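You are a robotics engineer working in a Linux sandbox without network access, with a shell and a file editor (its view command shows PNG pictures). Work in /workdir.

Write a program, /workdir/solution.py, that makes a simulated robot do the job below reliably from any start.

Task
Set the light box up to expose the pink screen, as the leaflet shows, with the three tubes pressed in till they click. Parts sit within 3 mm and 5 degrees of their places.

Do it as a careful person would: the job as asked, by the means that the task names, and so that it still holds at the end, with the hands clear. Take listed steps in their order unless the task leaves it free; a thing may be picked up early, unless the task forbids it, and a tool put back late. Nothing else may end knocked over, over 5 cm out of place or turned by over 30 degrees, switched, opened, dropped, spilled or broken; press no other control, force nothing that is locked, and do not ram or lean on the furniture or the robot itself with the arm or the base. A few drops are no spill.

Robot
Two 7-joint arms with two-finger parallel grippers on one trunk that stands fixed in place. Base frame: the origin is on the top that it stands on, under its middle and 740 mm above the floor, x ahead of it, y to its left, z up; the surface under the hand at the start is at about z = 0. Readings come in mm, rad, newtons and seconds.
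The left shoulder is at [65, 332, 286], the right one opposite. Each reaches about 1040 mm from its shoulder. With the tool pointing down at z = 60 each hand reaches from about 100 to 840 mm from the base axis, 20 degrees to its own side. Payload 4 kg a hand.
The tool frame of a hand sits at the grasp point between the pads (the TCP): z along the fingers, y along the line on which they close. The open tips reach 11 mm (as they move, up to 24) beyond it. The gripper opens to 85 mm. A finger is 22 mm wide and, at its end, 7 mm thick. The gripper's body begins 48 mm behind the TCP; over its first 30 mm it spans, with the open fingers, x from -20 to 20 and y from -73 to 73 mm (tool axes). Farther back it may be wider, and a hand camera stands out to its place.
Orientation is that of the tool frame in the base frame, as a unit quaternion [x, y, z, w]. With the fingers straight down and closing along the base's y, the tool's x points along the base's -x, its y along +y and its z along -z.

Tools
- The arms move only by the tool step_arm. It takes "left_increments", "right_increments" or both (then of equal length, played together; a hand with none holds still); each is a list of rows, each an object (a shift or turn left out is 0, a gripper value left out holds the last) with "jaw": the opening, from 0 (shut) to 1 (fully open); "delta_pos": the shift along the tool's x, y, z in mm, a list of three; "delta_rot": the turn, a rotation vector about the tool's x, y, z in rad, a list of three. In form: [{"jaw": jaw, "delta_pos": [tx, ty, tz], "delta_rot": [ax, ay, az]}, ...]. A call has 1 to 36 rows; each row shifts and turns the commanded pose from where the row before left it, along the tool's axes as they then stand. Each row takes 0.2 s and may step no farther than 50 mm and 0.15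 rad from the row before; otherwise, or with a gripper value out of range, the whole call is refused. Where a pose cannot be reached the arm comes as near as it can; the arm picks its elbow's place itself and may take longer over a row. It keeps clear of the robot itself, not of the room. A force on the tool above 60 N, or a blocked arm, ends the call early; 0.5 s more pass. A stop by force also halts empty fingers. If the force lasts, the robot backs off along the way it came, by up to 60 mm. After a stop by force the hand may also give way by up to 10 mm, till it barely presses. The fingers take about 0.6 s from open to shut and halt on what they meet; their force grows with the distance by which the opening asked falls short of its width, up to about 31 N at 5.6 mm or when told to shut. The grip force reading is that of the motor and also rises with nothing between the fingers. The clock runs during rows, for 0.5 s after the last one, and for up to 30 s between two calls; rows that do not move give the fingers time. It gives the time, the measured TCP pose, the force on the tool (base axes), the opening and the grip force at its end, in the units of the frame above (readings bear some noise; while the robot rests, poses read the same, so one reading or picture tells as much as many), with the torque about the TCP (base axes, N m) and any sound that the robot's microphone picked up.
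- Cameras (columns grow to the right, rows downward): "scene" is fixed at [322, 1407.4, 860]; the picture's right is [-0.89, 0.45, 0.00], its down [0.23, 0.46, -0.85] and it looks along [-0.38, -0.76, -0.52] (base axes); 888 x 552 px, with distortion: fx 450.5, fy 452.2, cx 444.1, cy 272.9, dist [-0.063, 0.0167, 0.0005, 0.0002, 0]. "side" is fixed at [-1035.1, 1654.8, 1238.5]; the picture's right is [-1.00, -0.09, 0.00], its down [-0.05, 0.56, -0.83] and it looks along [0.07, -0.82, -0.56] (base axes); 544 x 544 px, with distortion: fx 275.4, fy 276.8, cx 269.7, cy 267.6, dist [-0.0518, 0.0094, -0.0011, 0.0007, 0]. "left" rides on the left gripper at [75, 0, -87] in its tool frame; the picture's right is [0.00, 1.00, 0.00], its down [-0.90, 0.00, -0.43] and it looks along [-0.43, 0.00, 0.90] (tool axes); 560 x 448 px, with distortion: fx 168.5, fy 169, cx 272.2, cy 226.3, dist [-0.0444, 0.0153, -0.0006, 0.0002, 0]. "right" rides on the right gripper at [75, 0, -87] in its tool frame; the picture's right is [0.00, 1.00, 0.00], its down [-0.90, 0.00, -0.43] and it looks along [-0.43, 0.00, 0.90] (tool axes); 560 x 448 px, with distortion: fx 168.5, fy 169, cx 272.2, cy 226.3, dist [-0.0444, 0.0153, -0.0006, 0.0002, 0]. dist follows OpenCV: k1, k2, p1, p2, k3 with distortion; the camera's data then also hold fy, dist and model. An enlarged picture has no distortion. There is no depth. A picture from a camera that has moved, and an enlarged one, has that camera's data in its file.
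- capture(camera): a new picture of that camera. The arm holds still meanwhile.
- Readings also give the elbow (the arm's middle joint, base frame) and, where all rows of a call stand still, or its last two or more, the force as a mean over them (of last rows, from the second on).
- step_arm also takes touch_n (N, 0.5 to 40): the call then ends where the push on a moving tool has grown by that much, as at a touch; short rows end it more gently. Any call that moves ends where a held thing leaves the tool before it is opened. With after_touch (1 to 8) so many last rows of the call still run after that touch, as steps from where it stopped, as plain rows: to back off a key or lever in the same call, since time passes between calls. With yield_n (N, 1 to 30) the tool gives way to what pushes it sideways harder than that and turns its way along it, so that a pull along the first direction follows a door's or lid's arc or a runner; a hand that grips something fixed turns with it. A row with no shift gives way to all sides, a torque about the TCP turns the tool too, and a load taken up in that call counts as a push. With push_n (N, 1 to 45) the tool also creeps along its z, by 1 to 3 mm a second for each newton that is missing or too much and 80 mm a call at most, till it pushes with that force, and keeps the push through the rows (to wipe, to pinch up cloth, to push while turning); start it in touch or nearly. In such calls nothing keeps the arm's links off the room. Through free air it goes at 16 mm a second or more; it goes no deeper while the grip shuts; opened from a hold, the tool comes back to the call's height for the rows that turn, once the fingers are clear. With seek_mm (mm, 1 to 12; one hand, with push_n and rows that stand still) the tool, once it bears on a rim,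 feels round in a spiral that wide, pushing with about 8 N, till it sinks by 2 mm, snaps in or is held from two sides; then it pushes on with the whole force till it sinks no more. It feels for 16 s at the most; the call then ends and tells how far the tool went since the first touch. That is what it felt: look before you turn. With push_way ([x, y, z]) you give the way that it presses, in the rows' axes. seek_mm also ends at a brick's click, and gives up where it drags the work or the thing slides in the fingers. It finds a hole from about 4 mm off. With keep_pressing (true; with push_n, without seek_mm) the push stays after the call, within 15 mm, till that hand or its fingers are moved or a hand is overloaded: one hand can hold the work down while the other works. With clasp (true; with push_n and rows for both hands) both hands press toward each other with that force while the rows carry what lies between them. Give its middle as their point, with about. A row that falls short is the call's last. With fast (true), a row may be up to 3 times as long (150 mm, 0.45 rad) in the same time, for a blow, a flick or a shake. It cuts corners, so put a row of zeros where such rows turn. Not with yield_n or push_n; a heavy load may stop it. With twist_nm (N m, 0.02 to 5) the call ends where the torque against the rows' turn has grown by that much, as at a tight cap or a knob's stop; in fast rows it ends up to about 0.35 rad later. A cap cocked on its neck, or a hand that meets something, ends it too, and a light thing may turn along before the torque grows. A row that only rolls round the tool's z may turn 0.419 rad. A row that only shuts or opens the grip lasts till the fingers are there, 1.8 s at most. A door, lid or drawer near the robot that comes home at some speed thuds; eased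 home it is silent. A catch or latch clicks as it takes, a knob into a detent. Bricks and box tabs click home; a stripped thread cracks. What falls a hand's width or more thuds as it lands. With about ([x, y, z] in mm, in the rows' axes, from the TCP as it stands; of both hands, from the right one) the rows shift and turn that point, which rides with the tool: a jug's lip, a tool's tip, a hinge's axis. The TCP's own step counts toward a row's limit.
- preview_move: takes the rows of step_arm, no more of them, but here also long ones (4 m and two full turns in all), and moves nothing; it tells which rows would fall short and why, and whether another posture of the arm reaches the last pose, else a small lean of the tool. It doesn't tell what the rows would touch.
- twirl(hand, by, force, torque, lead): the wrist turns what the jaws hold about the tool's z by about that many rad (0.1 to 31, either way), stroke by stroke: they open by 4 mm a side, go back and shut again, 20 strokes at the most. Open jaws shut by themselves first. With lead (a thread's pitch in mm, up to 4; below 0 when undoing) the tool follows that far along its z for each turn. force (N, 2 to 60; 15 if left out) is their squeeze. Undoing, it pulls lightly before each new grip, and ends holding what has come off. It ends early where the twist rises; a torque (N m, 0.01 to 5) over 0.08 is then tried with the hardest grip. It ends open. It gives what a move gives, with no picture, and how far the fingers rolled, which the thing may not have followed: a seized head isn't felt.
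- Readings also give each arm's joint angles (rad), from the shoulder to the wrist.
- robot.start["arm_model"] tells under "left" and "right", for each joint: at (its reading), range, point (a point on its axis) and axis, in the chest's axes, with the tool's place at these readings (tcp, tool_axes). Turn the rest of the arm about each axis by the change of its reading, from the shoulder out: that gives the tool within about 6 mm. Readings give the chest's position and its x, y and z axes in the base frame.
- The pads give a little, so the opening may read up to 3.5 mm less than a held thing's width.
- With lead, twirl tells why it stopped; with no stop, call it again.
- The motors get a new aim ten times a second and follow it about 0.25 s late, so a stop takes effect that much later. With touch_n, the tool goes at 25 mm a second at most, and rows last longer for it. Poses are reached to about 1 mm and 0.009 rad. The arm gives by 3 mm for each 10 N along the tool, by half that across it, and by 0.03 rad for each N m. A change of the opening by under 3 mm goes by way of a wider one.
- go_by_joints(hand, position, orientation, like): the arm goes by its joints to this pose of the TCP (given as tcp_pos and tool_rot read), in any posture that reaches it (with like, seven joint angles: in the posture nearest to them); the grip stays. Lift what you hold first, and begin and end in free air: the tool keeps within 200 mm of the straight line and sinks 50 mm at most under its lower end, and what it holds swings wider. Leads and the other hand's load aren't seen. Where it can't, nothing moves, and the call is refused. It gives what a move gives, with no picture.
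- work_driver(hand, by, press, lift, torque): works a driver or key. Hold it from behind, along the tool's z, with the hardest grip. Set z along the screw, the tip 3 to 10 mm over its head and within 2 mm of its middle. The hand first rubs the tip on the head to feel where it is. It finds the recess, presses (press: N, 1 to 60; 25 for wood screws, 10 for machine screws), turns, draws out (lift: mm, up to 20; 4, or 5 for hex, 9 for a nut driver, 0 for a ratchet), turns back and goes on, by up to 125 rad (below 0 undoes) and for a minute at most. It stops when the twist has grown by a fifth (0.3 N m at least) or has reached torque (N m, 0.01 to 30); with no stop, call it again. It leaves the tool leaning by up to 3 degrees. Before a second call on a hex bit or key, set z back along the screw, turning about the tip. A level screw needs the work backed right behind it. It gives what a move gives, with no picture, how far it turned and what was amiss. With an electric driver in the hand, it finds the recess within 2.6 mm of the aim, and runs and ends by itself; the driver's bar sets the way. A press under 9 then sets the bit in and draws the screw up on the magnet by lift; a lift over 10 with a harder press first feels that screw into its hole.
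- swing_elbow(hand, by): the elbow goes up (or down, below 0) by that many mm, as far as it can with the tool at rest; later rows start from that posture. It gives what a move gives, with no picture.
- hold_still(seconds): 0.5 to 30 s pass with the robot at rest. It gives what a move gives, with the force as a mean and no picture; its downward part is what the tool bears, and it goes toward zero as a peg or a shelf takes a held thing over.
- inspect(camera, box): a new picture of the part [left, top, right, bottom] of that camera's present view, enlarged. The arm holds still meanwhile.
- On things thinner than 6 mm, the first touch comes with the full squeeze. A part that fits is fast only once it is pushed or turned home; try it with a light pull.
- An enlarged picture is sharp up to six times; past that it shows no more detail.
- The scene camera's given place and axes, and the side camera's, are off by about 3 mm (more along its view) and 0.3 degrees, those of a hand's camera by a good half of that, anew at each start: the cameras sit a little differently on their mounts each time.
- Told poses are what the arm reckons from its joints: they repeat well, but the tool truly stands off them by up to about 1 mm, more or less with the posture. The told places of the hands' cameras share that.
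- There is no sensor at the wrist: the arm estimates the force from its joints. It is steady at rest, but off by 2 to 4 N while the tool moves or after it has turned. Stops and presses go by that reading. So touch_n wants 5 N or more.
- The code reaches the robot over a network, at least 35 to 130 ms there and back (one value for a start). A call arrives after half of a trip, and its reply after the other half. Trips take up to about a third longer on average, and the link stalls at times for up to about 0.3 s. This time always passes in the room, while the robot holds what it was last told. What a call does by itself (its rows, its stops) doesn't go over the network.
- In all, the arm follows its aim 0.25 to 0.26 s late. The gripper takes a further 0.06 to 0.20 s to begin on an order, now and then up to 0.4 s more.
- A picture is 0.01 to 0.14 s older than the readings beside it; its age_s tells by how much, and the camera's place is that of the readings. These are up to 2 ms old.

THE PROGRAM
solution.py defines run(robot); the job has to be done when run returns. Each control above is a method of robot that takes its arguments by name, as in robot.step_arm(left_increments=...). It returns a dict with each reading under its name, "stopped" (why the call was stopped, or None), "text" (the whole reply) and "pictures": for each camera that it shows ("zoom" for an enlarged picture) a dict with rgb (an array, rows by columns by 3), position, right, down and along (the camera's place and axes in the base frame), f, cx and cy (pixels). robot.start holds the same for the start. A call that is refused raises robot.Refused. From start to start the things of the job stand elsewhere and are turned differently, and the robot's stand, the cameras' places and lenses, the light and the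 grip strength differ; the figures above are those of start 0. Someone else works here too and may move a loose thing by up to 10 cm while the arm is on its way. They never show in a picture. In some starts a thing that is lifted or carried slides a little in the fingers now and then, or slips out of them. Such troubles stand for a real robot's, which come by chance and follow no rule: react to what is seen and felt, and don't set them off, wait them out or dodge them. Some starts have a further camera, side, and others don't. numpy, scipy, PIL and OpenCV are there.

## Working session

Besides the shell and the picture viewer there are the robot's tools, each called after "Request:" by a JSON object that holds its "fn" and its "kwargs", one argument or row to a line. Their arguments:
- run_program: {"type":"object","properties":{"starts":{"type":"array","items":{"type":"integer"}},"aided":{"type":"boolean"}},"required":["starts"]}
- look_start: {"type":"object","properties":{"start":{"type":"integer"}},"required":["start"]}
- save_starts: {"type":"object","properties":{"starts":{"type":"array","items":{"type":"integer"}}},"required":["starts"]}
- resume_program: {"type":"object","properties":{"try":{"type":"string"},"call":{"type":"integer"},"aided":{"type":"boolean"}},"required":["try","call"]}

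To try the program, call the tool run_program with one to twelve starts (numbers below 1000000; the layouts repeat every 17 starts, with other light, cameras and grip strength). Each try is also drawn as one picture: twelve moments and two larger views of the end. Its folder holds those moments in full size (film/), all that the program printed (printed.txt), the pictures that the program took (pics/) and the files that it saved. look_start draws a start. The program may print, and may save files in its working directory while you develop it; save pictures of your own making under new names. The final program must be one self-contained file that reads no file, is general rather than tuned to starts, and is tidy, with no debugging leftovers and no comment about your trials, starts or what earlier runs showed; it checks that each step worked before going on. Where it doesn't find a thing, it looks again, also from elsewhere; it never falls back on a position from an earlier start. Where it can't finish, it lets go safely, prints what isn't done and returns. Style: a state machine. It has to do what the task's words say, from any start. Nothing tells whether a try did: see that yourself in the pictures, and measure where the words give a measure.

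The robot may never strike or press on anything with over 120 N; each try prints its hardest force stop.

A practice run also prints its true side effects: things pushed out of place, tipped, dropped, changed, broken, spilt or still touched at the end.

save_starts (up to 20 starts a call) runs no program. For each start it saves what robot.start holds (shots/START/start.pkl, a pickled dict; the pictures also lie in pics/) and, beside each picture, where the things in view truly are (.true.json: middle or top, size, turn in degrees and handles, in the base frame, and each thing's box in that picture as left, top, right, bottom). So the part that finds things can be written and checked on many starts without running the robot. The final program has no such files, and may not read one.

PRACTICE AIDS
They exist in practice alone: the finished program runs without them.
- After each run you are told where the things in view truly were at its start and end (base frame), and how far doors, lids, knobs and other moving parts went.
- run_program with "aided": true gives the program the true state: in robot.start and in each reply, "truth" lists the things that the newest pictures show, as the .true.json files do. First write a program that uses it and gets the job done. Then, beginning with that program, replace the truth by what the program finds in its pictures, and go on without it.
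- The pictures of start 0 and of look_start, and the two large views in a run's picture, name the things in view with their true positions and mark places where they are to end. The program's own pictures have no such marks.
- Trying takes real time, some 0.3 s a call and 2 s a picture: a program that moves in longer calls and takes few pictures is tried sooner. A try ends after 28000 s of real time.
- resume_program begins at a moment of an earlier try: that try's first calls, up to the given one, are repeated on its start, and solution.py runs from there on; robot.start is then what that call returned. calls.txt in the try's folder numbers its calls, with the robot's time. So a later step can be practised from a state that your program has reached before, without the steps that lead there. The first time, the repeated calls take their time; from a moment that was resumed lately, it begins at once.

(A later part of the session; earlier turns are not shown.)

View /workdir/runs/038_start1009/film.png

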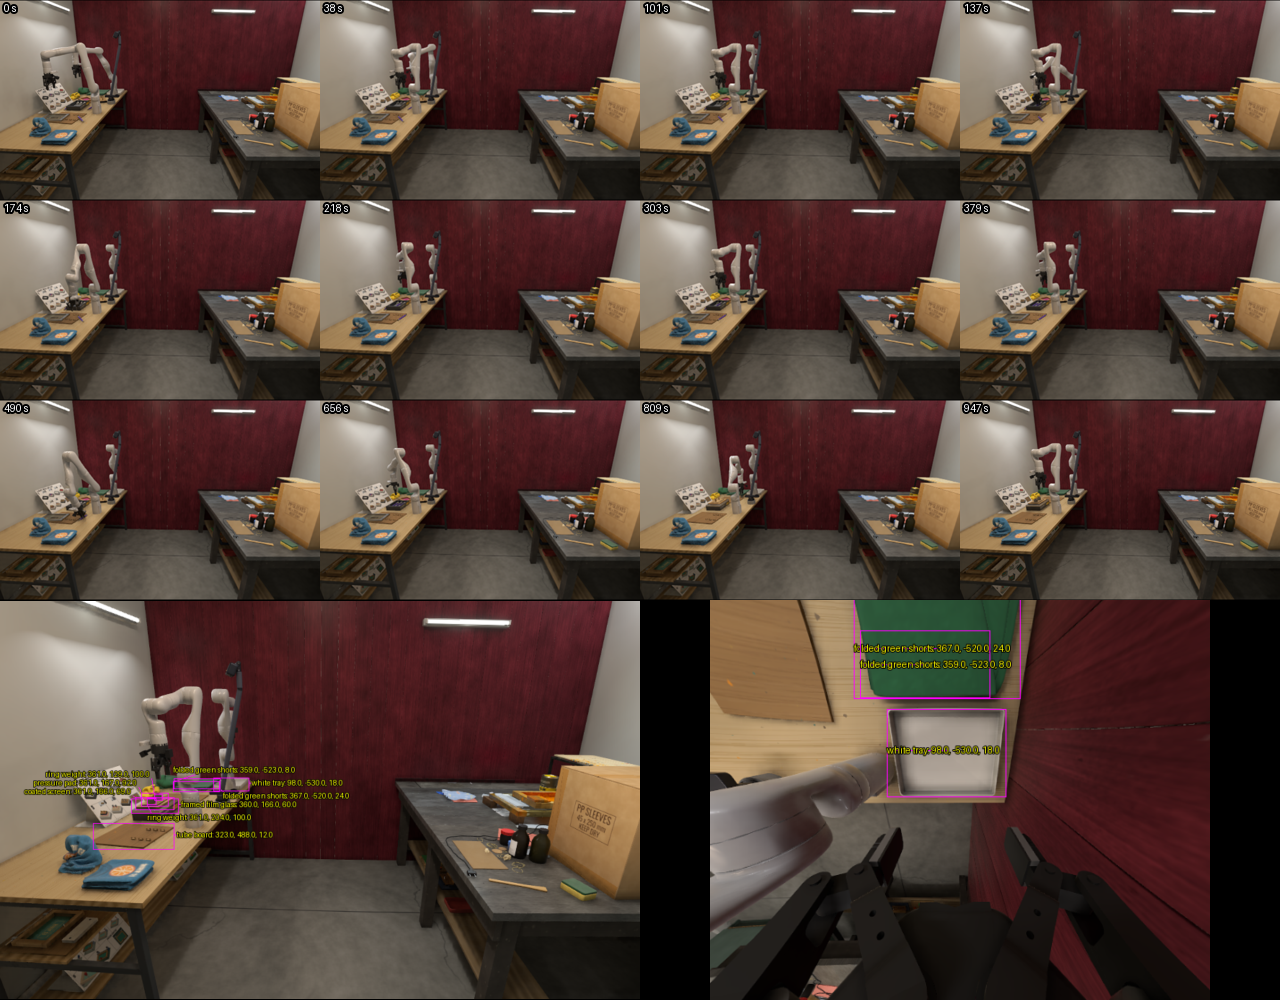

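```bash
cd /workdir; sed -n '25,64p' runs/038_start1009/log.txt | cut -c1-190; echo ...; sed -n '340,440p' runs/038_start1009/log.txt | cut -c1-190
```

```text
== push tube cpu 20
  441.1 r go_b 0 [80.0, -545.1, 340.0] F[-0.7, -1.4, 0.5] w85.2 G0 q3=0.1 q7=1.4 e695 
  446.9 l go_b 0 [216.2, 552.8, 249.9] F[-0.2, -0.2, -2.1] w85.2 G0 q3=0.1 q7=-0.3 e691 
  448.1 l step 3 [213.6, 526.0, 191.7] F[-1.2, 0.7, -0.1] w85.2 G0 q3=0.0 q7=-0.3 e685 
   search#9 tube v8-8:  [150.4 485.2   8.5] yaw 82.8 tilt -1.0 sc 0.68
  451.8 l step 6 [153.5, 503.6, 122.9] F[-1.1, -0.1, -0.6] w85.2 G0 q3=0.1 q7=-0.1 e675 
   search#10 tube v9-10:  [151.8 485.7   8.4] yaw 82.8 tilt -0.9 sc 0.76
   search#11 tube v8-10:  [151.9 486.7   8.2] yaw 82.7 tilt -0.0 sc 0.72
  456.9 l step 2J [153.9, 503.8, 123.2] F[0.0, -0.8, -1.5] w31.2 G0 q3=0.1 q7=-0.1 e676 
  458.2 l step 3 [157.2, 528.6, 100.7] F[0.8, -0.2, -3.0] w31.6 G0 q3=0.1 q7=-0.1 e659 
  459.2 l step 2 [155.7, 512.6, 66.5] F[1.0, -1.6, -1.2] w31.2 G0 q3=0.1 q7=-0.1 e645 
  462.0 l step 11 T6 [154.1, 500.3, 37.3] F[-0.5, 0.7, 2.1] w31.2 G0 q3=0.0 q7=-0.0 e627 
  464.1 l step 8 T8 [131.7, 502.5, 38.0] F[-0.9, -0.1, -3.0] w31.6 G0 q3=0.1 q7=0.0 e628 
  464.9 l step 1 [135.1, 502.6, 37.8] F[0.2, -0.2, -1.0] w31.6 G0 q3=0.1 q7=0.0 e628 
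  466.3 l step 4 [136.8, 512.7, 60.0] F[0.2, -1.3, -0.3] w31.6 G0 q3=0.1 q7=-0.0 e642 
  467.3 l step 2 [138.8, 530.3, 101.1] F[0.0, 0.3, -1.6] w31.6 G0 q3=0.1 q7=-0.0 e662 
== choose tube cpu 28
   plan tube [139.8 488.2   8.2] yaw 82.7 tilt -0.0 sc 0.56 left cost 2.4 at [-0.3  0.  -0.8] lean 24 open 31  [317.  164.5  29.6]
== approach tube cpu 28
  469.3 l step 5 [202.8, 538.7, 139.8] F[-0.9, 1.3, -3.3] w31.6 G0 q3=0.0 q7=-0.2 e669 
   search#12 tube v11-11:  [138.2 484.9   9. ] yaw 83.5 tilt -1.3 sc 0.74
  472.9 l step 6 [142.8, 515.1, 70.1] F[-1.1, 1.9, -0.7] w31.6 G0 q3=0.1 q7=-0.0 e647 
   search#13 tube v12-13:  [139.7 484.5   9.4] yaw 83.3 tilt -1.7 sc 0.73
   search#14 tube v11-13:  [140.  487.4   7.8] yaw 83.2 tilt -0.4 sc 0.72
== choose tube cpu 31
   plan tube [140.  487.4   7.8] yaw 83.2 tilt -0.4 sc 0.56 left cost 2.4 at [-0.3  0.  -0.8] lean 24 open 31  [317.  164.5  29.6]
== approach tube cpu 31
  478.5 l step 6 [201.4, 539.6, 138.7] F[0.4, 1.9, -2.5] w31.6 G0 q3=0.1 q7=-0.2 e668 
   search#15 tube v14-14:  [138.4 486.    8.3] yaw 83.3 tilt -0.8 sc 0.75
  482.1 l step 6 [143.1, 516.0, 69.2] F[-0.7, -1.5, -0.5] w31.6 G0 q3=0.1 q7=-0.0 e646 
   search#16 tube v15-16:  [139.7 485.6   8.7] yaw 83.1 tilt -1.1 sc 0.73
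   search#17 tube v14-16:  [139.8 488.    8.1] yaw 83.1 tilt -0.1 sc 0.72
== grip tube cpu 34
  486.2 l step 1 [142.7, 510.4, 59.0] F[-0.6, 1.7, -0.4] w31.2 G0 q3=0.1 q7=-0.0 e641 
  489.0 l step 11 T6 [141.1, 497.5, 29.5] F[-1.7, -0.3, -2.2] w31.2 G0 q3=0.0 q7=-0.0 e622 
  490.2 l step 2J [141.1, 497.4, 29.4] F[-2.5, 0.8, -1.0] w15.1 G27 q3=0.0 q7=-0.0 e622 
  492.1 l step 5 [141.6, 498.0, 59.3] F[-0.4, -1.5, 1.4] w0.0 G18 q3=0.1 q7=-0.0 e644 stopped in row 5 (left hand): the held thing left the tool; the commanded pose is now the measured one
!! TROUBLE stopped in row 5 (left hand): the held thing left the tool; the commanded pose is now the measured one
== recover tube cpu 34
  494.6 l step 4 [142.0, 507.4, 81.8] F[-0.7, -0.1, -0.7] w0.0 G18 q3=0.1 q7=-0.0 e656 
...
== choose ring cpu 84
   plan ring [ 284.4 -247.3    8.6] yaw -0.6 tilt 26.4 sc 0.51 right cost 1.5 at [-2.6 -0.7  7.1] lean 15 open 58  [361.1 128.7  86. ]
== approach ring cpu 84
  845.9 l step 3 [360.1, 206.0, 250.4] F[0.8, 0.6, -0.1] w85.2 G0 q3=0.4 q7=1.2 e704 
  852.1 l go_b 0 [80.2, 545.2, 339.9] F[0.7, 0.7, 1.5] w85.2 G0 q3=0.1 q7=1.5 e696 
  853.5 r step 2J [80.0, -544.5, 339.9] F[-0.8, -0.6, 0.5] w58.3 G0 q3=0.1 q7=1.5 e695 
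  865.5 r go_b 0 [323.8, -290.6, 249.9] F[1.3, -1.6, -1.6] w58.3 G0 q3=-0.0 q7=-2.5 e698 
  866.9 r step 4 [300.9, -257.3, 167.2] F[1.8, -0.1, -1.0] w58.3 G0 q3=-0.0 q7=-2.4 e689 
   search#118 ring v87-87:  [ 285.4 -248.7    7.8] yaw -0.8 tilt 23.9 sc 0.66
  870.2 r step 6 [297.9, -277.5, 76.4] F[1.5, 0.7, 0.0] w58.3 G0 q3=-0.1 q7=-2.2 e650 
   search#119 ring v88-89:  [ 285.4 -248.2    8.2] yaw -1.0 tilt 25.1 sc 0.81
   search#120 ring v87-89:  [ 285.4 -248.7    8.3] yaw -1.1 tilt 24.5 sc 0.76
== grip ring cpu 85
  873.1 r step 1 [295.0, -272.1, 65.8] F[0.7, -0.3, -1.1] w58.3 G0 q3=-0.1 q7=-2.3 e648 
  875.9 r step 11 T6 [288.4, -261.0, 35.9] F[0.3, 0.5, -0.2] w58.3 G0 q3=-0.1 q7=-2.2 e627 
  877.3 r step 2J [288.4, -261.1, 36.1] F[0.7, 0.3, -0.7] w41.5 G25 q3=-0.1 q7=-2.2 e627 
  878.9 r step 5 [288.5, -261.1, 66.3] F[-0.3, 0.2, -3.4] w41.5 G25 q3=-0.1 q7=-2.3 e650 
== carry ring cpu 85
   fit#121 held v[90] ring [ 285.6 -249.4   38.1] yaw -1.0 tilt 24.3 sc 0.62 d [-0.1 -0.2 -0.3] [-0.2  0.1 -0. ]
   fit#122 held v[90] ring [ 285.6 -249.3   37.9] yaw -1.0 tilt 24.3 sc 0.62 d [-0.  -0.2 -0.5] [-0.2  0.2 -0. ]
  885.4 r step 23 [358.7, 132.1, 176.7] F[-1.6, 0.2, 0.3] w41.5 G26 q3=-0.3 q7=-2.2 e591 
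  886.1 r step 1 [358.1, 131.0, 179.0] F[-1.5, -0.6, -1.3] w41.5 G26 q3=-0.3 q7=-2.1 e592 
== align ring cpu 85
   fit#123 held v[91] ring [361.  128.  148.3] yaw 119.3 tilt 0.5 sc 0.79 d [-0.2  0.   0.1] [-0.2  0.4  0. ]
   fit#124 held v[91] ring [361.  127.9 148.4] yaw 119.3 tilt 0.6 sc 0.79 d [-0.3 -0.   0.1] [-0.2  0.5  0. ]
   fit#125 measure_base v[91] pad [360.8 166.9  58.1] yaw 89.8 tilt 0.2 sc 0.81 d [0.2 0.7 0.1] [0.  0.  0.1]
  888.2 r step 1 [357.6, 131.5, 161.9] F[-2.1, 0.1, -2.3] w41.5 G26 q3=-0.3 q7=-2.2 e589 
   fit#126 held v[92, 93] ring [360.3 128.5 131.5] yaw 119.9 tilt 0.5 sc 0.84 d [-0.1  0.1  0.2] [-0.3  0.1  0. ]
   fit#127 held v[92, 93] ring [360.3 128.5 131.5] yaw 119.9 tilt 0.5 sc 0.84 d [-0.1  0.1  0.2] [-0.3  0.1  0. ]
   fit#128 measure_base v[92, 93] pad [364.1 166.9  58. ] yaw 89.9 tilt 0.2 sc 0.73 d [ 0.1 -3.3 -0. ] [0.  0.1 0.1]
  890.3 r step 1 [360.9, 131.5, 161.1] F[-2.0, -0.2, -0.9] w41.5 G26 q3=-0.3 q7=-2.1 e586 
   fit#129 held v[94, 95] ring [363.6 128.7 131.1] yaw 119.9 tilt 0.2 sc 0.85 d [-0.  -0.   0.1] [-0.1 -0.   0. ]
   fit#130 held v[94, 95] ring [363.6 128.7 131.1] yaw 119.9 tilt 0.2 sc 0.85 d [-0.  -0.   0.1] [-0.1 -0.   0. ]
   fit#131 measure_base v[94, 95] pad [364.4 166.8  57.9] yaw 89.9 tilt 0.3 sc 0.73 d [-0.1 -0.3 -0.1] [-0.   0.1  0. ]
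  892.5 r step 1 [362.1, 131.7, 161.6] F[-1.5, -0.6, -1.3] w41.5 G26 q3=-0.3 q7=-2.1 e585 
== seat ring cpu 86
  893.9 r step 17 T7 [362.2, 131.7, 156.1] F[0.3, 0.3, -1.7] w41.5 G26 q3=-0.3 q7=-2.1 e583 TOUCH
   fit#132 held v[96] ring [365.  128.7 125.8] yaw 119.8 tilt 0.6 sc 0.87 d [ 0.1 -0.1 -0.2] [ 0.2 -0.8 -0. ]
   fit#133 held v[96] ring [364.9 128.8 125.7] yaw 119.8 tilt 0.9 sc 0.88 d [ 0.3 -0.  -0.3] [ 0.3 -1.1 -0. ]
  896.3 r step 3 [361.3, 131.8, 171.5] F[-0.5, 0.5, -3.2] w41.5 G26 q3=-0.3 q7=-2.1 e588 
   misfit [ 0.9 39.8  0.9]
== align ring cpu 86
   fit#134 held v[97] ring [364.1 128.9 140.8] yaw 119.8 tilt 0.9 sc 0.88 d [ 0.1 -0.  -0.1] [ 0.1 -0.3 -0. ]
   fit#135 held v[97] ring [364.  129.  140.7] yaw 119.8 tilt 1.0 sc 0.88 d [ 0.2  0.  -0.1] [ 0.1 -0.4 -0. ]
   fit#136 measure_base v[97] pad [361.3 166.7  58. ] yaw 89.8 tilt 0.3 sc 0.77 d [-0.2  3.1  0.1] [-0.  -0.  -0.1]
  898.3 r step 1 [357.3, 131.9, 161.4] F[0.2, 0.3, -1.9] w41.5 G26 q3=-0.3 q7=-2.2 e586 
   fit#137 held v[98, 99] ring [360.8 128.6 131.5] yaw 119.7 tilt 0.6 sc 0.85 d [-0.   0.2  0.3] [0. 0. 0.]
   fit#138 held v[98, 99] ring [360.8 128.6 131.5] yaw 119.7 tilt 0.6 sc 0.85 d [-0.   0.2  0.3] [0. 0. 0.]
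   fit#139 measure_base v[98, 99] pad [364.3 167.   57.9] yaw 89.8 tilt 0.4 sc 0.73 d [ 0.3 -3.  -0.1] [-0.   0.1 -0. ]
  900.5 r step 1 [360.6, 132.5, 161.5] F[-0.2, -0.4, -2.2] w41.5 G26 q3=-0.3 q7=-2.2 e584 
   fit#140 held v[100, 101] ring [363.6 129.3 131.8] yaw 119.7 tilt 0.6 sc 0.85 d [-0.   0.   0.1] [ 0. -0. -0.]
   fit#141 held v[100, 101] ring [363.6 129.3 131.8] yaw 119.7 tilt 0.6 sc 0.85 d [-0.   0.   0.1] [ 0. -0. -0.]
   fit#142 measure_base v[100, 101] pad [364.3 166.6  58. ] yaw 89.8 tilt 0.5 sc 0.73 d [-0.4  0.   0.1] [ 0.   0.1 -0. ]
  902.6 r step 1 [360.3, 132.6, 161.8] F[0.2, 0.1, -1.5] w41.5 G26 q3=-0.3 q7=-2.2 e584 
== seat ring cpu 86
  904.2 r step 17 T7 [361.1, 132.5, 155.9] F[-1.0, 1.4, -1.8] w41.5 G26 q3=-0.3 q7=-2.2 e581 TOUCH
   fit#143 held v[102] ring [364.2 129.3 125.9] yaw 119.7 tilt 1.1 sc 0.81 d [ 0.2 -0.1 -0. ] [ 0.5 -1.4 -0. ]
   fit#144 held v[102] ring [364.1 129.4 125.9] yaw 119.7 tilt 1.6 sc 0.82 d [ 0.4 -0.   0. ] [ 0.6 -1.9 -0. ]
  906.6 r step 3 [361.0, 131.9, 171.1] F[-0.5, 0.6, -3.8] w41.5 G26 q3=-0.3 q7=-2.1 e586 
   misfit [ 0.3 39.5  1.5]
== align ring cpu 86
   fit#145 held v[103] ring [363.8 128.9 140.5] yaw 119.7 tilt 1.5 sc 0.85 d [ 0.1  0.  -0.1] [ 0.1 -0.4 -0. ]
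   fit#146 held v[103] ring [363.8 129.  140.4] yaw 119.7 tilt 1.7 sc 0.85 d [ 0.2  0.  -0.2] [ 0.2 -0.6 -0. ]
   fit#147 measure_base v[103] pad [364.5 166.6  57.9] yaw 89.9 tilt 0.5 sc 0.75 d [ 0.  -0.3 -0.1] [-0.   0.   0.1]
  908.6 r step 1 [360.5, 132.1, 161.4] F[-0.7, -0.1, -2.5] w41.5 G26 q3=-0.3 q7=-2.2 e582 
   fit#148 held v[104, 105] ring [363.9 128.5 131.7] yaw 120.1 tilt 0.5 sc 0.87 d [0.  0.1 0.2] [0.  0.1 0. ]
   fit#149 held v[104, 105] ring [363.9 128.5 131.7] yaw 120.1 tilt 0.5 sc 0.87 d [0.  0.1 0.2] [0.  0.1 0. ]
   fit#150 measure_base v[104, 105] pad [364.4 166.9  57.4] yaw 89.8 tilt 0.6 sc 0.81 d [ 0.3  0.2 -0.5] [-0.  0. -0.]
  910.7 r step 1 [360.2, 133.4, 160.8] F[-1.3, -0.4, -2.2] w41.5 G26 q3=-0.3 q7=-2.2 e581 
== seat ring cpu 86
  912.3 r step 17 T7 [360.7, 133.3, 155.5] F[0.7, 0.9, -2.2] w41.5 G26 q3=-0.3 q7=-2.2 e579 TOUCH
   fit#151 held v[106] ring [363.4 129.7 125.8] yaw 120.1 tilt 0.8 sc 0.86 d [ 0.1 -0.1 -0.2] [ 0.4 -1.1 -0. ]
   fit#152 held v[106] ring [363.2 129.8 125.7] yaw 120.1 tilt 1.2 sc 0.87 d [ 0.3 -0.  -0.3] [ 0.4 -1.4 -0. ]
  914.7 r step 3 [359.9, 133.7, 170.9] F[1.3, -0.4, -4.5] w41.5 G26 q3=-0.3 q7=-2.2 e583 
   misfit [ 0.6 40.   1.3]
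== align ring cpu 86
   fit#153 held v[107] ring [363.5 130.1 140.5] yaw 119.6 tilt 1.1 sc 0.86 d [0.2 0.  0. ] [ 0.1 -0.3 -0. ]
   fit#154 held v[107] ring [363.5 130.2 140.5] yaw 119.6 tilt 1.2 sc 0.87 d [0.2 0.  0. ] [ 0.1 -0.4 -0. ]
   fit#155 measure_base v[107] pad [361.3 166.7  57.7] yaw 89.8 tilt 0.5 sc 0.91 d [-0.2  3.   0.3] [ 0. -0. -0.]
  916.7 r step 1 [356.4, 132.3, 161.1] F[1.9, 1.1, -3.5] w41.5 G26 q3=-0.2 q7=-2.2 e580 
   fit#156 held v[108, 109] ring [360.3 128.3 131.3] yaw 119.5 tilt 0.8 sc 0.87 d [0.  0.2 0.2] [ 0.1 -0.  -0. ]
   fit#157 held v[108, 109] ring [360.3 128.3 131.3] yaw 119.5 tilt 0.8 sc 0.87 d [-0.   0.2  0.3] [ 0.1 -0.  -0. ]
   fit#158 measure_base v[108, 109] pad [360.4 166.9  58. ] yaw 89.7 tilt 0.5 sc 0.74 d [0.2 0.9 0.3] [ 0.  -0.  -0.2]
  918.9 r step 1 [355.2, 134.0, 161.4] F[1.2, 0.4, -4.6] w41.5 G26 q3=-0.2 q7=-2.2 e579 
  919.6 r step 1 [355.3, 133.8, 161.2] F[0.9, 0.3, -4.6] w41.5 G26 q3=-0.2 q7=-2.2 e579 
  920.4 r step 1 [356.4, 132.1, 160.1] F[2.3, 0.5, -3.7] w41.5 G25 q3=-0.2 q7=-2.2 e581 
  921.2 r step 1 [356.2, 133.2, 161.0] F[1.3, 0.1, -3.9] w41.5 G26 q3=-0.2 q7=-2.2 e581 
== seat ring cpu 86
  925.4 r step 17 T7 [355.8, 133.3, 115.8] F[-0.5, 0.1, -1.6] w41.5 G25 q3=-0.2 q7=-2.2 e563 TOUCH
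   fit#159 held v[110] ring [359.8 129.2  86.4] yaw 119.5 tilt 0.4 sc 0.79 d [ 0.  -0.1  0.1] [ 0.2 -0.7 -0. ]
   fit#160 held v[110] ring [359.8 129.2  86.5] yaw 119.5 tilt 0.6 sc 0.79 d [ 0.1 -0.1  0.2] [ 0.3 -1.  -0. ]
   misfit [0.2 0.1 0.7]
== centre ring cpu 86
   fit#161 held v[111, 112] ring [359.7 129.2  86.4] yaw 119.5 tilt 0.6 sc 0.80 d [0.1 0.1 0.1] [ 0.1 -0.3 -0. ]
   fit#162 held v[111, 112] ring [359.7 129.2  86.4] yaw 119.5 tilt 0.6 sc 0.80 d [0.1 0.1 0.1] [ 0.1 -0.3 -0. ]
   fit#163 centre v[111, 112] film glass [359.6 166.1  51.7] yaw -90.0 tilt 0.1 sc 0.78 d [-0.2 -0.9 -0.7] [-0.2  0.3  0.1]
== release ring cpu 86
  929.1 r step 2J [355.9, 133.4, 115.9] F[-0.6, 0.9, 0.0] w51.1 G0 q3=-0.2 q7=-2.2 e564 
== check ring cpu 86
  930.5 r step 4 [350.3, 138.7, 138.9] F[0.2, 0.1, -0.6] w51.1 G0 q3=-0.2 q7=-2.2 e571 
  931.5 r step 2 [339.4, 150.4, 182.1] F[0.2, 0.7, 0.7] w51.1 G0 q3=-0.2 q7=-2.2 e580 
```

```bash
cd /workdir; cat src/p5_arm.py; sed -n 300,320p src/p6_job.py
```

```text
# ---------------------------------------------------------------- one arm

GIVE = 0.3                            # mm that a pressing hand gives for each newton
HIGH = 250.0                          # from this height on, a hand may go by its joints
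PARKS = {hand: pointing_down(80, side * 545, 340, np.pi) for hand, side in SIDES.items()}
OPEN_ROOM = {hand: pointing_down(370, side * 200, 330, np.pi) for hand, side in SIDES.items()}


class Arm:
    """Moves one hand, works its gripper and takes pictures with its camera."""

    def __init__(self, robot, hand):
        self.robot, self.hand = robot, hand
        self.mount = NOMINAL_MOUNT
        self.parked = False
        self.reply = robot.start
        self.aim = self.pose          # the commanded pose, as well as it is known
        self.clicked = False          # whether a click was heard, and no pop since
        self.clicks = 0               # all clicks heard, less the pops

    def reading(self, name):
        return self.reply[f"{self.hand}_{name}"]

    @property
    def pose(self):
        return make_pose(Rotation.from_quat(self.reading("tool_rot")).as_matrix(), self.reading("tcp_pos"))

    @property
    def width(self):
        return self.reading("width")

    @property
    def push(self):
        """The upward force on the tool."""
        return self.reading("contact_force")[2]

    def ask(self, control, **arguments):
        """The reply of one of the robot's controls, with note taken of the sounds in it."""
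        try:
            reply = getattr(self.robot, control)(**arguments)
        except self.robot.Refused as refusal:
            raise Trouble(f"{control} was refused: {refusal}") from refusal
        heard = " ".join(line for line in reply["text"].splitlines() if line.startswith("heard"))
        for sound in re.findall("snap|click|pop", heard):
            self.clicked = sound != "pop"
            self.clicks += 1 if self.clicked else -1
        return reply

    def call(self, control, **arguments):
        """Runs a control that gives readings; tells why it was stopped, if it was."""
        self.reply = self.ask(control, **arguments)
        if self.reply["stopped"]:
            self.aim = self.pose
        return self.reply["stopped"]

    def rest(self):
        self.call("hold_still", seconds=0.5)

    def follow(self, poses, step=25.0, **guard):
        """Leads the tool through the poses; tells whether a guard's touch ended that early."""
        aims = [self.aim]
        for pose in poses:
            distance, angle = gap_between(aims[-1], pose)
            count = int(np.ceil(max(distance / step, angle / 0.14) - 1e-3))
            aims += [blend(aims[-1], pose, (k + 1) / count) for k in range(count)]
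        rows = [{"delta_pos": apply(inverse(a), b[:3, 3]).tolist(), "delta_rot": rotation_between(a, b).tolist()}
                for a, b in zip(aims, aims[1:])]
        self.parked = False
        for first in range(0, len(rows), 36):
            increments = {f"{self.hand}_increments": rows[first:first + 36]}
            if len(poses) > 2 and "fall short" in self.ask("preview_move", **increments)["text"]:
                raise Trouble(f"the {self.hand} arm cannot follow that way")
            stopped = self.call("step_arm", **increments, **guard)
            if stopped and guard and "as much as was asked" in stopped:
                return True
            if stopped:
                raise Trouble(stopped)
            self.aim = aims[min(first + 36, len(rows))]
        return False

    def go(self, *poses, within=1.5):
        """Moves through free air and makes sure that the tool arrives at the last pose.

        Small misses are mostly the joints' play, so they are only partly corrected.
        """
        for way in [poses] + [poses[-1:]] * 3:
            self.follow(way)
            if np.linalg.norm(self.reading("contact_force")) > 14:
                self.aim = self.pose
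                raise Trouble(f"the {self.hand} hand has run against something")
            distance, angle = gap_between(self.pose, poses[-1])
            self.aim = blend(self.aim, self.pose, 0.4 if distance < 2 and angle < 0.02 else 1)
            if distance < within and angle < within / 100 or distance > 25 or angle > 0.2:
                break
        if distance > 3 or angle > 0.03:
            raise Trouble(f"the {self.hand} hand fell {distance:.0f} mm and {np.degrees(angle):.0f} degrees short")

    def lift(self, height):
        """Rises slowly by that height: straight up, or along the fingers where the robot itself is in the way."""
        self.follow([raised(self.aim, height)], step=6)
        left = self.aim[2, 3] - self.pose[2, 3]
        if left > 8:
            self.aim = self.pose
            self.follow([backed_off(self.aim, left / max(-self.aim[2, 2], 0.5))], step=6)

    def feel(self, goal, force=6.0):
        """Moves slowly toward goal till the push grows by that force; gives the way that is left."""
        self.follow([goal], step=3.0, touch_n=force)
        return gap_between(self.pose, goal)[0]

    def press(self, force):
        """Presses down with about that force, and takes it off again."""
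        aim, height = self.aim, self.pose[2, 3]
        self.follow([raised(aim, -GIVE * force)], step=2)
        self.follow([raised(aim, self.pose[2, 3] - height)])

    def ease(self, rest_push):
        """Draws back till the tool no longer presses on what is under it."""
        for _ in range(3):
            if self.push - rest_push > 2.5:
                self.follow([raised(self.aim, GIVE * min(self.push - rest_push, 30))])

    def jump(self, goal):
        """Goes by the joints to a pose high over the table, with the elbow up."""
        joints = posture(self.hand, goal)
        self.parked = False
        stopped = self.call("go_by_joints", hand=self.hand, position=goal[:3, 3].tolist(),
                            orientation=Rotation.from_matrix(goal[:3, :3]).as_quat().tolist(),
                            **({} if joints is None else {"like": joints.tolist()}))
        self.aim = self.pose
        if stopped or gap_between(self.pose, goal)[0] > 8:
            raise Trouble(stopped or f"the {self.hand} hand was held up on its way")

    def fly(self, goal):
        """Jumps to goal, by way of the open room before the shoulder if the direct way fails."""
        try:
            self.jump(goal)
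        except Trouble:
            self.jump(OPEN_ROOM[self.hand])
            self.jump(goal)

    def set_jaws(self, opening):
        if abs(opening - self.width) > 1 or opening == 0:
            self.call("step_arm", **{f"{self.hand}_increments": [{"jaw": float(np.clip(opening / 85, 0, 1))}] * 2})

    def picture(self):
        self.rest()
        return self.ask("capture", camera=self.hand)["pictures"][self.hand]

    def look(self, closely_at=None):
        """A view from where the hand is, and an enlarged one of the points closely_at if given."""
        views = [View(self.picture(), self.pose, self.mount, self.width)]
        points = [] if closely_at is None else closely_at[views[0].shows(closely_at)]
        if len(points):
            pixels = views[0].pixels(points)
            low, high = (pixels.min(0) - 14).clip(0), np.minimum(pixels.max(0) + 14, views[0].rgb.shape[1::-1])
            zoom = self.ask("inspect", camera=self.hand, box=[int(value) for value in (*low, *high)])
            views.append(View(zoom["pictures"]["zoom"], self.pose, self.mount, self.width))
        return views
    def look_twice(self, tool):
        """Measures the part from two places behind that tool pose; tells whether it lay as expected."""
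        part, expected, looks = self.part, self.part.pose, []
        for pose in (self.vantage(tool), backed_off(tool, 45), None):
            if pose is not None:
                self.travel(pose)
                looks.append(self.arm.look(outline(part) if looks else None))
            seen = self.find_again(part, sum(looks, []) if pose is None else looks[-1])
            if seen is None:
                self.close_views = looks[-1]
                raise Trouble(f"the {part.shape.name} is not in sight")
            if pose is None or gap_between(seen, expected)[0] > 12:
                part.pose = seen
                break
        return np.all(np.less(gap_between(part.pose, expected), (8, 0.25)))

    def tool_over(self, goal, height):
        return raised(tool_for(self.held.shape, goal, inverse(self.held.pose)), height)

    def way_to(self, goal, height):
        """The poses that carry the held part to that height over goal, with room for it to droop."""
```

```bash
cd /workdir; cat dev/show.py; python dev/show.py 038_1009 128:0 128:1 155:0 158:1 2>&1 | tail -3; grep -n "def fit" -A75 src/p3_vision.py | head -220
```

```text
"""show.py RUNDIR fitidx... -> /tmp/show.png  (guess red, result green)"""
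import sys; sys.path.insert(0,'/workdir/dev')
from lib import *
SH={s.name:s for s in (BOX,TUBE,GLASS,SCREEN,PAD,RING,TUBE_BOARD,PAD_BOARD,LEAFLET,STAND)}; SH['tube board']=TUBE_BOARD; SH['pad board']=PAD_BOARD
def rundir(a): return sorted(glob.glob(f'/workdir/runs/{a}*'))[0]+'/' if '_' not in a else f'/workdir/runs/{a.replace("_","_start")}/'
def loadview(d,i):
    p,tool,mount,op=pickle.load(open(d+f'v{i:03d}.pkl','rb')); p['rgb']=cv2.imdecode(p['rgb'],1); return View(p,tool,mount,op)
def loadfit(d,k):
    n,g,r,vs,sp,ot=pickle.load(open(d+'fits.pkl','rb'))[k]
    return Thing(SH[n],g),Thing(SH[n],r),[loadview(d,i) for i in vs],sp,[Thing(SH[a],b) for a,b in ot]
if __name__=='__main__':
    d=rundir(sys.argv[1]); ims=[]
    for k in sys.argv[2:]:
        if k[0]=='v':
            v=loadview(d,int(k[1:])); im=v.rgb[:,:,::-1]; s=700/im.shape[1]; im=cv2.resize(im,None,fx=s,fy=s); cv2.putText(im,k,(5,20),0,0.7,(0,255,255),2); ims.append(im); continue
        only=None
        if ':' in k: k,only=k.split(':'); only=[int(x) for x in only.split(',')]
        g,r,vs,sp,ot=loadfit(d,int(k))
        for j,v in enumerate(vs):
            if only is not None and j not in only and j-len(vs) not in only: continue
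            px=v.pixels(apply(r.pose,r.shape.skin)); H,W=v.rgb.shape[:2]
            lo=(px.min(0)-25).clip(0,(W-40,H-40)); hi=np.minimum(np.maximum(px.max(0)+25,lo+40),(W,H))
            s=min(700/(hi[0]-lo[0]),560/(hi[1]-lo[1]),5)
            im=draw(v,[r],ot,scale=s)[int(lo[1]*s):int(hi[1]*s),int(lo[0]*s):int(hi[0]*s)].copy()
            cv2.putText(im,f'{k}:{j}',(5,20),0,0.7,(0,255,255),2); ims.append(im)
    cols=2 if len(ims)>1 else 1
    h=max(i.shape[0] for i in ims); w=max(i.shape[1] for i in ims)
    out=np.zeros((h*((len(ims)+cols-1)//cols),w*cols,3),np.uint8)
    for n,i in enumerate(ims): out[n//cols*h:n//cols*h+i.shape[0],n%cols*w:n%cols*w+i.shape[1]]=i
    cv2.imwrite('/tmp/show.png',out); print(out.shape)
(1120, 1260, 3)
133:def fit(thing, views, spread, others=(), slack=0.2, pivot=np.eye(4)):
134-    """The thing at the pose near its own at which its edges lie best on those in the views.
135-
136-    spread holds the expected errors of the pose (3 in mm, 3 in degrees) along and about the axes
137-    of pivot, a frame given in the thing's own; slack (mm) is how far the views may disagree.
138-    The score is the share of edge points found.
139-    """
140-    spread = np.r_[spread[:3], np.radians(spread[3:])] + 1e-4
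141-    lever = np.abs(apply(inverse(pivot), thing.shape.edges[:, 0])).max()
142-    reach = 2 * np.hypot(spread[:3].max(), 0.7 * lever * spread[3:].max())
143-    pose, score = thing.pose, 0.0
144-    for reach, tries in ((reach, 40), (reach / 3, 8), (0, 1)):
145-        found = [edge_matches(view, Thing(thing.shape, pose), others, reach + 2 * slack) for view in views]
146-        points, across, offsets, strength, pixel = (np.concatenate(parts) for parts in zip(*found))
147-        if len(points) < 15:
148-            return Thing(thing.shape, thing.pose, 0.0)
149-        across = across @ pivot[:3, :3]
150-        motion = np.hstack([across, np.cross(apply(inverse(pivot), points), across)])
151-        now, first = pose @ pivot, thing.pose @ pivot
152-        drift = np.r_[apply(inverse(now), first[:3, 3]), rotation_between(now, first)]
153-        changes = np.random.default_rng(0).normal(size=(tries, 6)) * spread * (1 if tries > 8 else 0.3)
154-        changes[0] = 0
155-        noise = np.hypot(0.5 * pixel, slack)
156-        for blur in reach / 5 * 0.7 ** np.arange(10):
157-            width = np.hypot(noise, blur)
158-            misses = offsets - (changes @ motion.T)[..., None]
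159-            likely = strength * np.exp(-0.5 * (misses / width[:, None]) ** 2)
160-            weights = 0.25 * likely / (likely.sum(2, keepdims=True) + 0.15) / noise[:, None] ** 2
161-            normal = (motion.T * weights.sum(2)[:, None]) @ motion + np.diag(spread ** -2)
162-            pull = (weights * offsets).sum(2) @ motion + drift / spread ** 2
163-            changes = np.linalg.solve(normal, pull[..., None])[..., 0]
164-        merit = 0.25 * np.log(likely.max(2) + 0.15).sum(1) - 0.5 * (((changes - drift) / spread) ** 2).sum(1)
165-        best = merit.argmax()
166-        pose = now @ shift(*changes[best, :3]) @ turn(changes[best, 3:], 1.0) @ inverse(pivot)
167-        score = likely[best].max(1).mean()
168-    return Thing(thing.shape, pose, score)
169-
170-
171-def colour_match(thing, views, others=()):
172-    """How well the thing's spots have their colours in the views (0 to 1)."""
173-    shares = []
174-    for colour, points, wanted in thing.shape.spots:
175-        points = apply(thing.pose, points)
176-        values = [sample(view.colours[colour], view.pixels(points[shown])) for view in views
177-                  for shown in [view.shows(points, [thing, *others])] if shown.any()]
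178-        share = np.concatenate(values).mean() if values else 0.3
179-        shares.append(0.1 + 0.9 * (share if wanted else 1 - share))
180-    return float(np.exp(np.log(shares).mean()))
181-
182-
183-def calibrate_mount(pictures):
184-    """Where a camera sits on its hand, from the outline of the open gripper in its pictures."""
185-    views = [View(picture, np.eye(4), NOMINAL_MOUNT) for picture in pictures]
186-    fingers = fit(Thing(FINGERS, np.eye(4)), views, (1.5, 1.5, 2.2, 0.15, 0.15, 0.15), slack=0.08)
187-    return inverse(fingers.pose) @ NOMINAL_MOUNT if fingers.score > 0.3 else NOMINAL_MOUNT
188-
189-
190-# ---------------------------------------------------------------- searching
191-
192-CELL = 2.5
193-TABLE_AREA = ((-60, 760), (-720, 820))
194-
195-
196-def features(view, points, colours):
197-    """What the view shows at a grid of points: the edges' doubled directions, and these colours."""
198-    pixels = view.pixels(points)
199-    tones = cv2.GaussianBlur(sample(view.tones, pixels), (0, 0), 0.6)
200-    dx, dy = np.gradient(tones, axis=(0, 1))
201-    doubled = np.dstack([(dx * dx - dy * dy).mean(2), (2 * dx * dy).mean(2)])
202-    doubled /= np.linalg.norm(doubled, axis=2, keepdims=True) + 6.0 ** 2
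203-    return np.dstack([doubled] + [sample(view.colours[name], pixels) for name in colours])
204-
205-
206-def plan_view(views, points, colours):
207-    """The views' features at a level grid of points, merged into one map."""
208-    layers, total = 0, 1e-4
```

View /tmp/show.png

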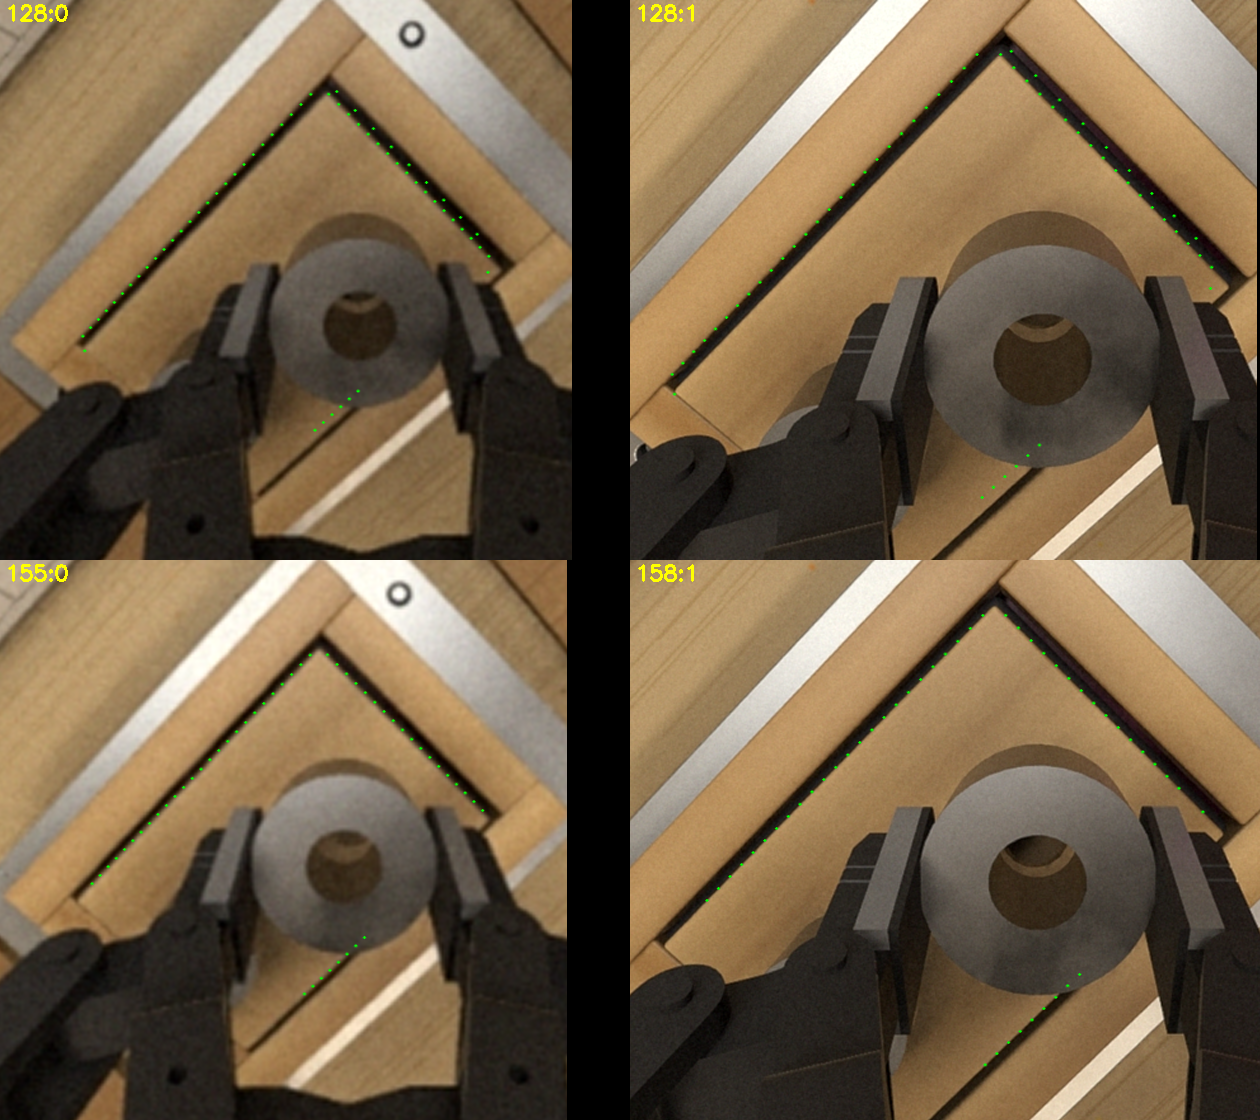

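```bash
cd /workdir; sed -n 1,132p src/p3_vision.py; grep -n "^PAD \|^PAD=\|PAD = " -B3 -A14 src/p2_shapes.py | head -80
```

```text
# ---------------------------------------------------------------- pictures

NOMINAL_MOUNT = make_pose(np.array([[0, 1, 0], [-0.9025, 0, -0.4307], [-0.4307, 0, 0.9025]]).T, (75.1, 0, -87.5))
RAY_STEPS = np.array([1.5, 3, 5, 8, 11, 15, 19, 24, 30, 37, 45, 54, 64, 75, 87, 100])


def ramp(values, low, high):
    return np.clip((values - low) / (high - low), 0, 1)


def sample(image, pixels):
    """The image's values at pixel positions of any array shape."""
    flat = pixels.reshape(len(pixels), -1, 2).astype(np.float32)
    values = cv2.remap(image, flat, None, cv2.INTER_LINEAR, borderMode=cv2.BORDER_REPLICATE)
    return values.reshape(pixels.shape[:-1] + image.shape[2:])


class View:
    """A hand camera's picture, with the camera's pose and what the gripper hides."""
    MASK_SCALE, MASK_MIDDLE = 170, 320

    def __init__(self, picture, tool, mount, opening=None):
        self.pose = tool @ mount
        self.eye = self.pose[:3, 3]
        self.rgb = picture["rgb"]
        self.tones = 16 * np.sqrt(self.rgb.astype(np.float32))
        self.focus = np.array([picture["f"], picture.get("fy", picture["f"])])
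        self.middle = np.array([picture["cx"], picture["cy"]])
        self.dist = np.zeros(5) if picture.get("dist") is None else picture["dist"]
        self.hidden = np.zeros((2 * self.MASK_MIDDLE,) * 2, np.uint8)
        if opening is not None:
            self.hide(tool, gripper_blocks(opening))

    def hide(self, pose, blocks):
        """Takes the blocks at that pose out of what the picture shows."""
        covered = np.zeros_like(self.hidden)
        for block in blocks:
            cells = self.MASK_MIDDLE + self.MASK_SCALE * self.slopes(apply(pose, list(itertools.product(*block))))
            cv2.fillConvexPoly(covered, cv2.convexHull(np.rint(cells).astype(np.int32)), 1)
        self.hidden = self.hidden | cv2.dilate(covered, np.ones((5, 5), np.uint8))

    def without(self, things):
        view = copy.copy(self)
        for thing in things:
            view.hide(thing.pose, thing.shape.blocks or [thing.shape.bounds])
        return view

    def slopes(self, points):
        local = apply(inverse(self.pose), points)
        return np.clip(local[..., :2] / np.maximum(local[..., 2:], 1.0), -5, 5)

    def pixels(self, points):
        x, y = np.moveaxis(self.slopes(points), -1, 0)
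        k1, k2, p1, p2, k3 = self.dist
        r2 = x * x + y * y
        bend = 1 + r2 * (k1 + r2 * (k2 + r2 * k3))
        bent = np.stack([x * bend + 2 * p1 * x * y + p2 * (r2 + 2 * x * x),
                         y * bend + 2 * p2 * x * y + p1 * (r2 + 2 * y * y)], -1)
        return self.middle + self.focus * bent

    def shows(self, points, things=()):
        """Which points lie in the picture and behind neither the gripper nor these things."""
        pixels = self.pixels(points)
        shown = ((pixels > 3) & (pixels < np.array(self.rgb.shape[1::-1]) - 4)).all(-1)
        cells = (self.MASK_MIDDLE + self.MASK_SCALE * self.slopes(points)).astype(int).clip(0, len(self.hidden) - 1)
        shown &= self.hidden[cells[..., 1], cells[..., 0]] == 0
        for thing in things:
            if shown.any():
                rays = points[shown, None] + unit(self.eye - points[shown])[:, None] * RAY_STEPS[:, None]
                gaps = thing.distance(rays.reshape(-1, 3), opaque_only=True)
                shown[shown] = gaps.reshape(len(rays), -1).min(1) > -0.2
        return shown

    @cached_property
    def colours(self):
        """For each named colour, how much each pixel has of it, judged against the table's wood."""
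        logs = np.log(cv2.GaussianBlur(self.rgb.astype(np.float32), (0, 0), 0.7) + 4)
        tints = np.dstack([logs[..., 0] - logs[..., 1], logs[..., 2] - logs[..., 1], logs.mean(2)])
        wood = tints[(abs(tints[..., 0] - 0.2) < 0.15) & (abs(tints[..., 1] + 0.33) < 0.15)]
        wood = np.median(wood[wood[:, 2] >= np.median(wood[:, 2])], 0) if len(wood) > 500 else (0.19, -0.33, 4.95)
        red, blue, light = np.moveaxis((tints - wood).astype(np.float32), 2, 0)
        neutral = ramp(blue, 0.08, 0.18) * ramp(blue, 0.55, 0.45) * ramp(red, 0.05, -0.04) * ramp(red, -0.35, -0.28)
        return {"grey": neutral,
                "paper": neutral * ramp(light, -0.35, -0.1),
                "purple": ramp(blue, 0.45, 0.65) * ramp(red, 0.32, 0.24) * ramp(red, -0.2, -0.1),
                "pink": ramp(blue, 0.3, 0.45) * ramp(red, 0.12, 0.28),
                "wood": ramp(abs(blue + 0.03), 0.2, 0.12) * ramp(abs(red - 0.03), 0.15, 0.1) * ramp(light, -0.6, -0.3),
                "brown": ramp(red - blue - light / 3, 0.1, 0.22) * ramp(red, 0.3, 0.2) * ramp(red, 0.0, 0.04),
                "dim": 0.2 + 0.8 * ramp(light, -0.2, -0.8),
                "dark": ramp(light, -0.7, -1.2),
                "light": ramp(light, -0.2, 0.0)}


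# ---------------------------------------------------------------- fitting shapes to pictures

def edge_matches(view, thing, others, reach, keep=4):
    """The steps in the picture within reach (mm) of each of the thing's visible edge points.

    Gives, a row for each: the point, the way across its edge, the steps' offsets that way,
    their strengths, and the width of a pixel there.
    """
    eye = apply(inverse(thing.pose), view.eye)
    edges = thing.shape.edges_from(eye)
    across = np.cross(edges[:, 1], unit(edges[:, 0] - eye))
    usable = (np.linalg.norm(across, axis=1) > 0.3) & view.shows(apply(thing.pose, edges[:, 0]), [thing, *others])
    if not usable.any():
        return np.empty((0, 3)), np.empty((0, 3)), np.empty((0, keep)), np.empty((0, keep)), np.empty(0)
    points, tangents, darker = np.moveaxis(edges[usable], 1, 0)
    across = unit(across[usable])
    pixels, ahead, aside = (view.pixels(apply(thing.pose, points + 0.1 * way)) for way in (0, tangents, across))
    along = unit(ahead - pixels)
    normal = along[:, ::-1] * (1, -1)
    scale = ((aside - pixels) * normal).sum(1) / 0.1
    normal, scale = normal * np.sign(scale)[:, None], np.abs(scale)
    span = int(np.clip(reach * np.median(scale), 3, 45)) + 3
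    steps = np.arange(-span, span + 0.1, 0.5)
    strips = (pixels[:, None, None] + normal[:, None, None] * steps[:, None, None]
              + along[:, None, None] * np.array([-1.5, 0, 1.5])[:, None])
    slope = 2 * gaussian_filter1d(sample(view.tones, strips).mean(2), 1.5, axis=1, order=1)
    brightening = slope.mean(2)
    size = np.sqrt(brightening ** 2 + 4 * ((slope - brightening[..., None]) ** 2).mean(2))
    size *= brightening * np.sign((darker * across).sum(1))[:, None] <= 0
    before, at, after = size[:, 3:-5], size[:, 4:-4], size[:, 5:-3]
    peaks = np.where((at > before) & (at >= after), at, 0)
    offsets = steps[4:-4] + 0.25 * (before - after) / np.minimum(before - 2 * at + after, -1e-6)
    best = np.argsort(-peaks, 1)[:, :keep]
    peaks, offsets = (np.take_along_axis(values, best, 1) for values in (peaks, offsets))
    return points, across, offsets.clip(-span, span) / scale[:, None], peaks ** 2 / (peaks ** 2 + 4.0 ** 2), 1 / scale
```

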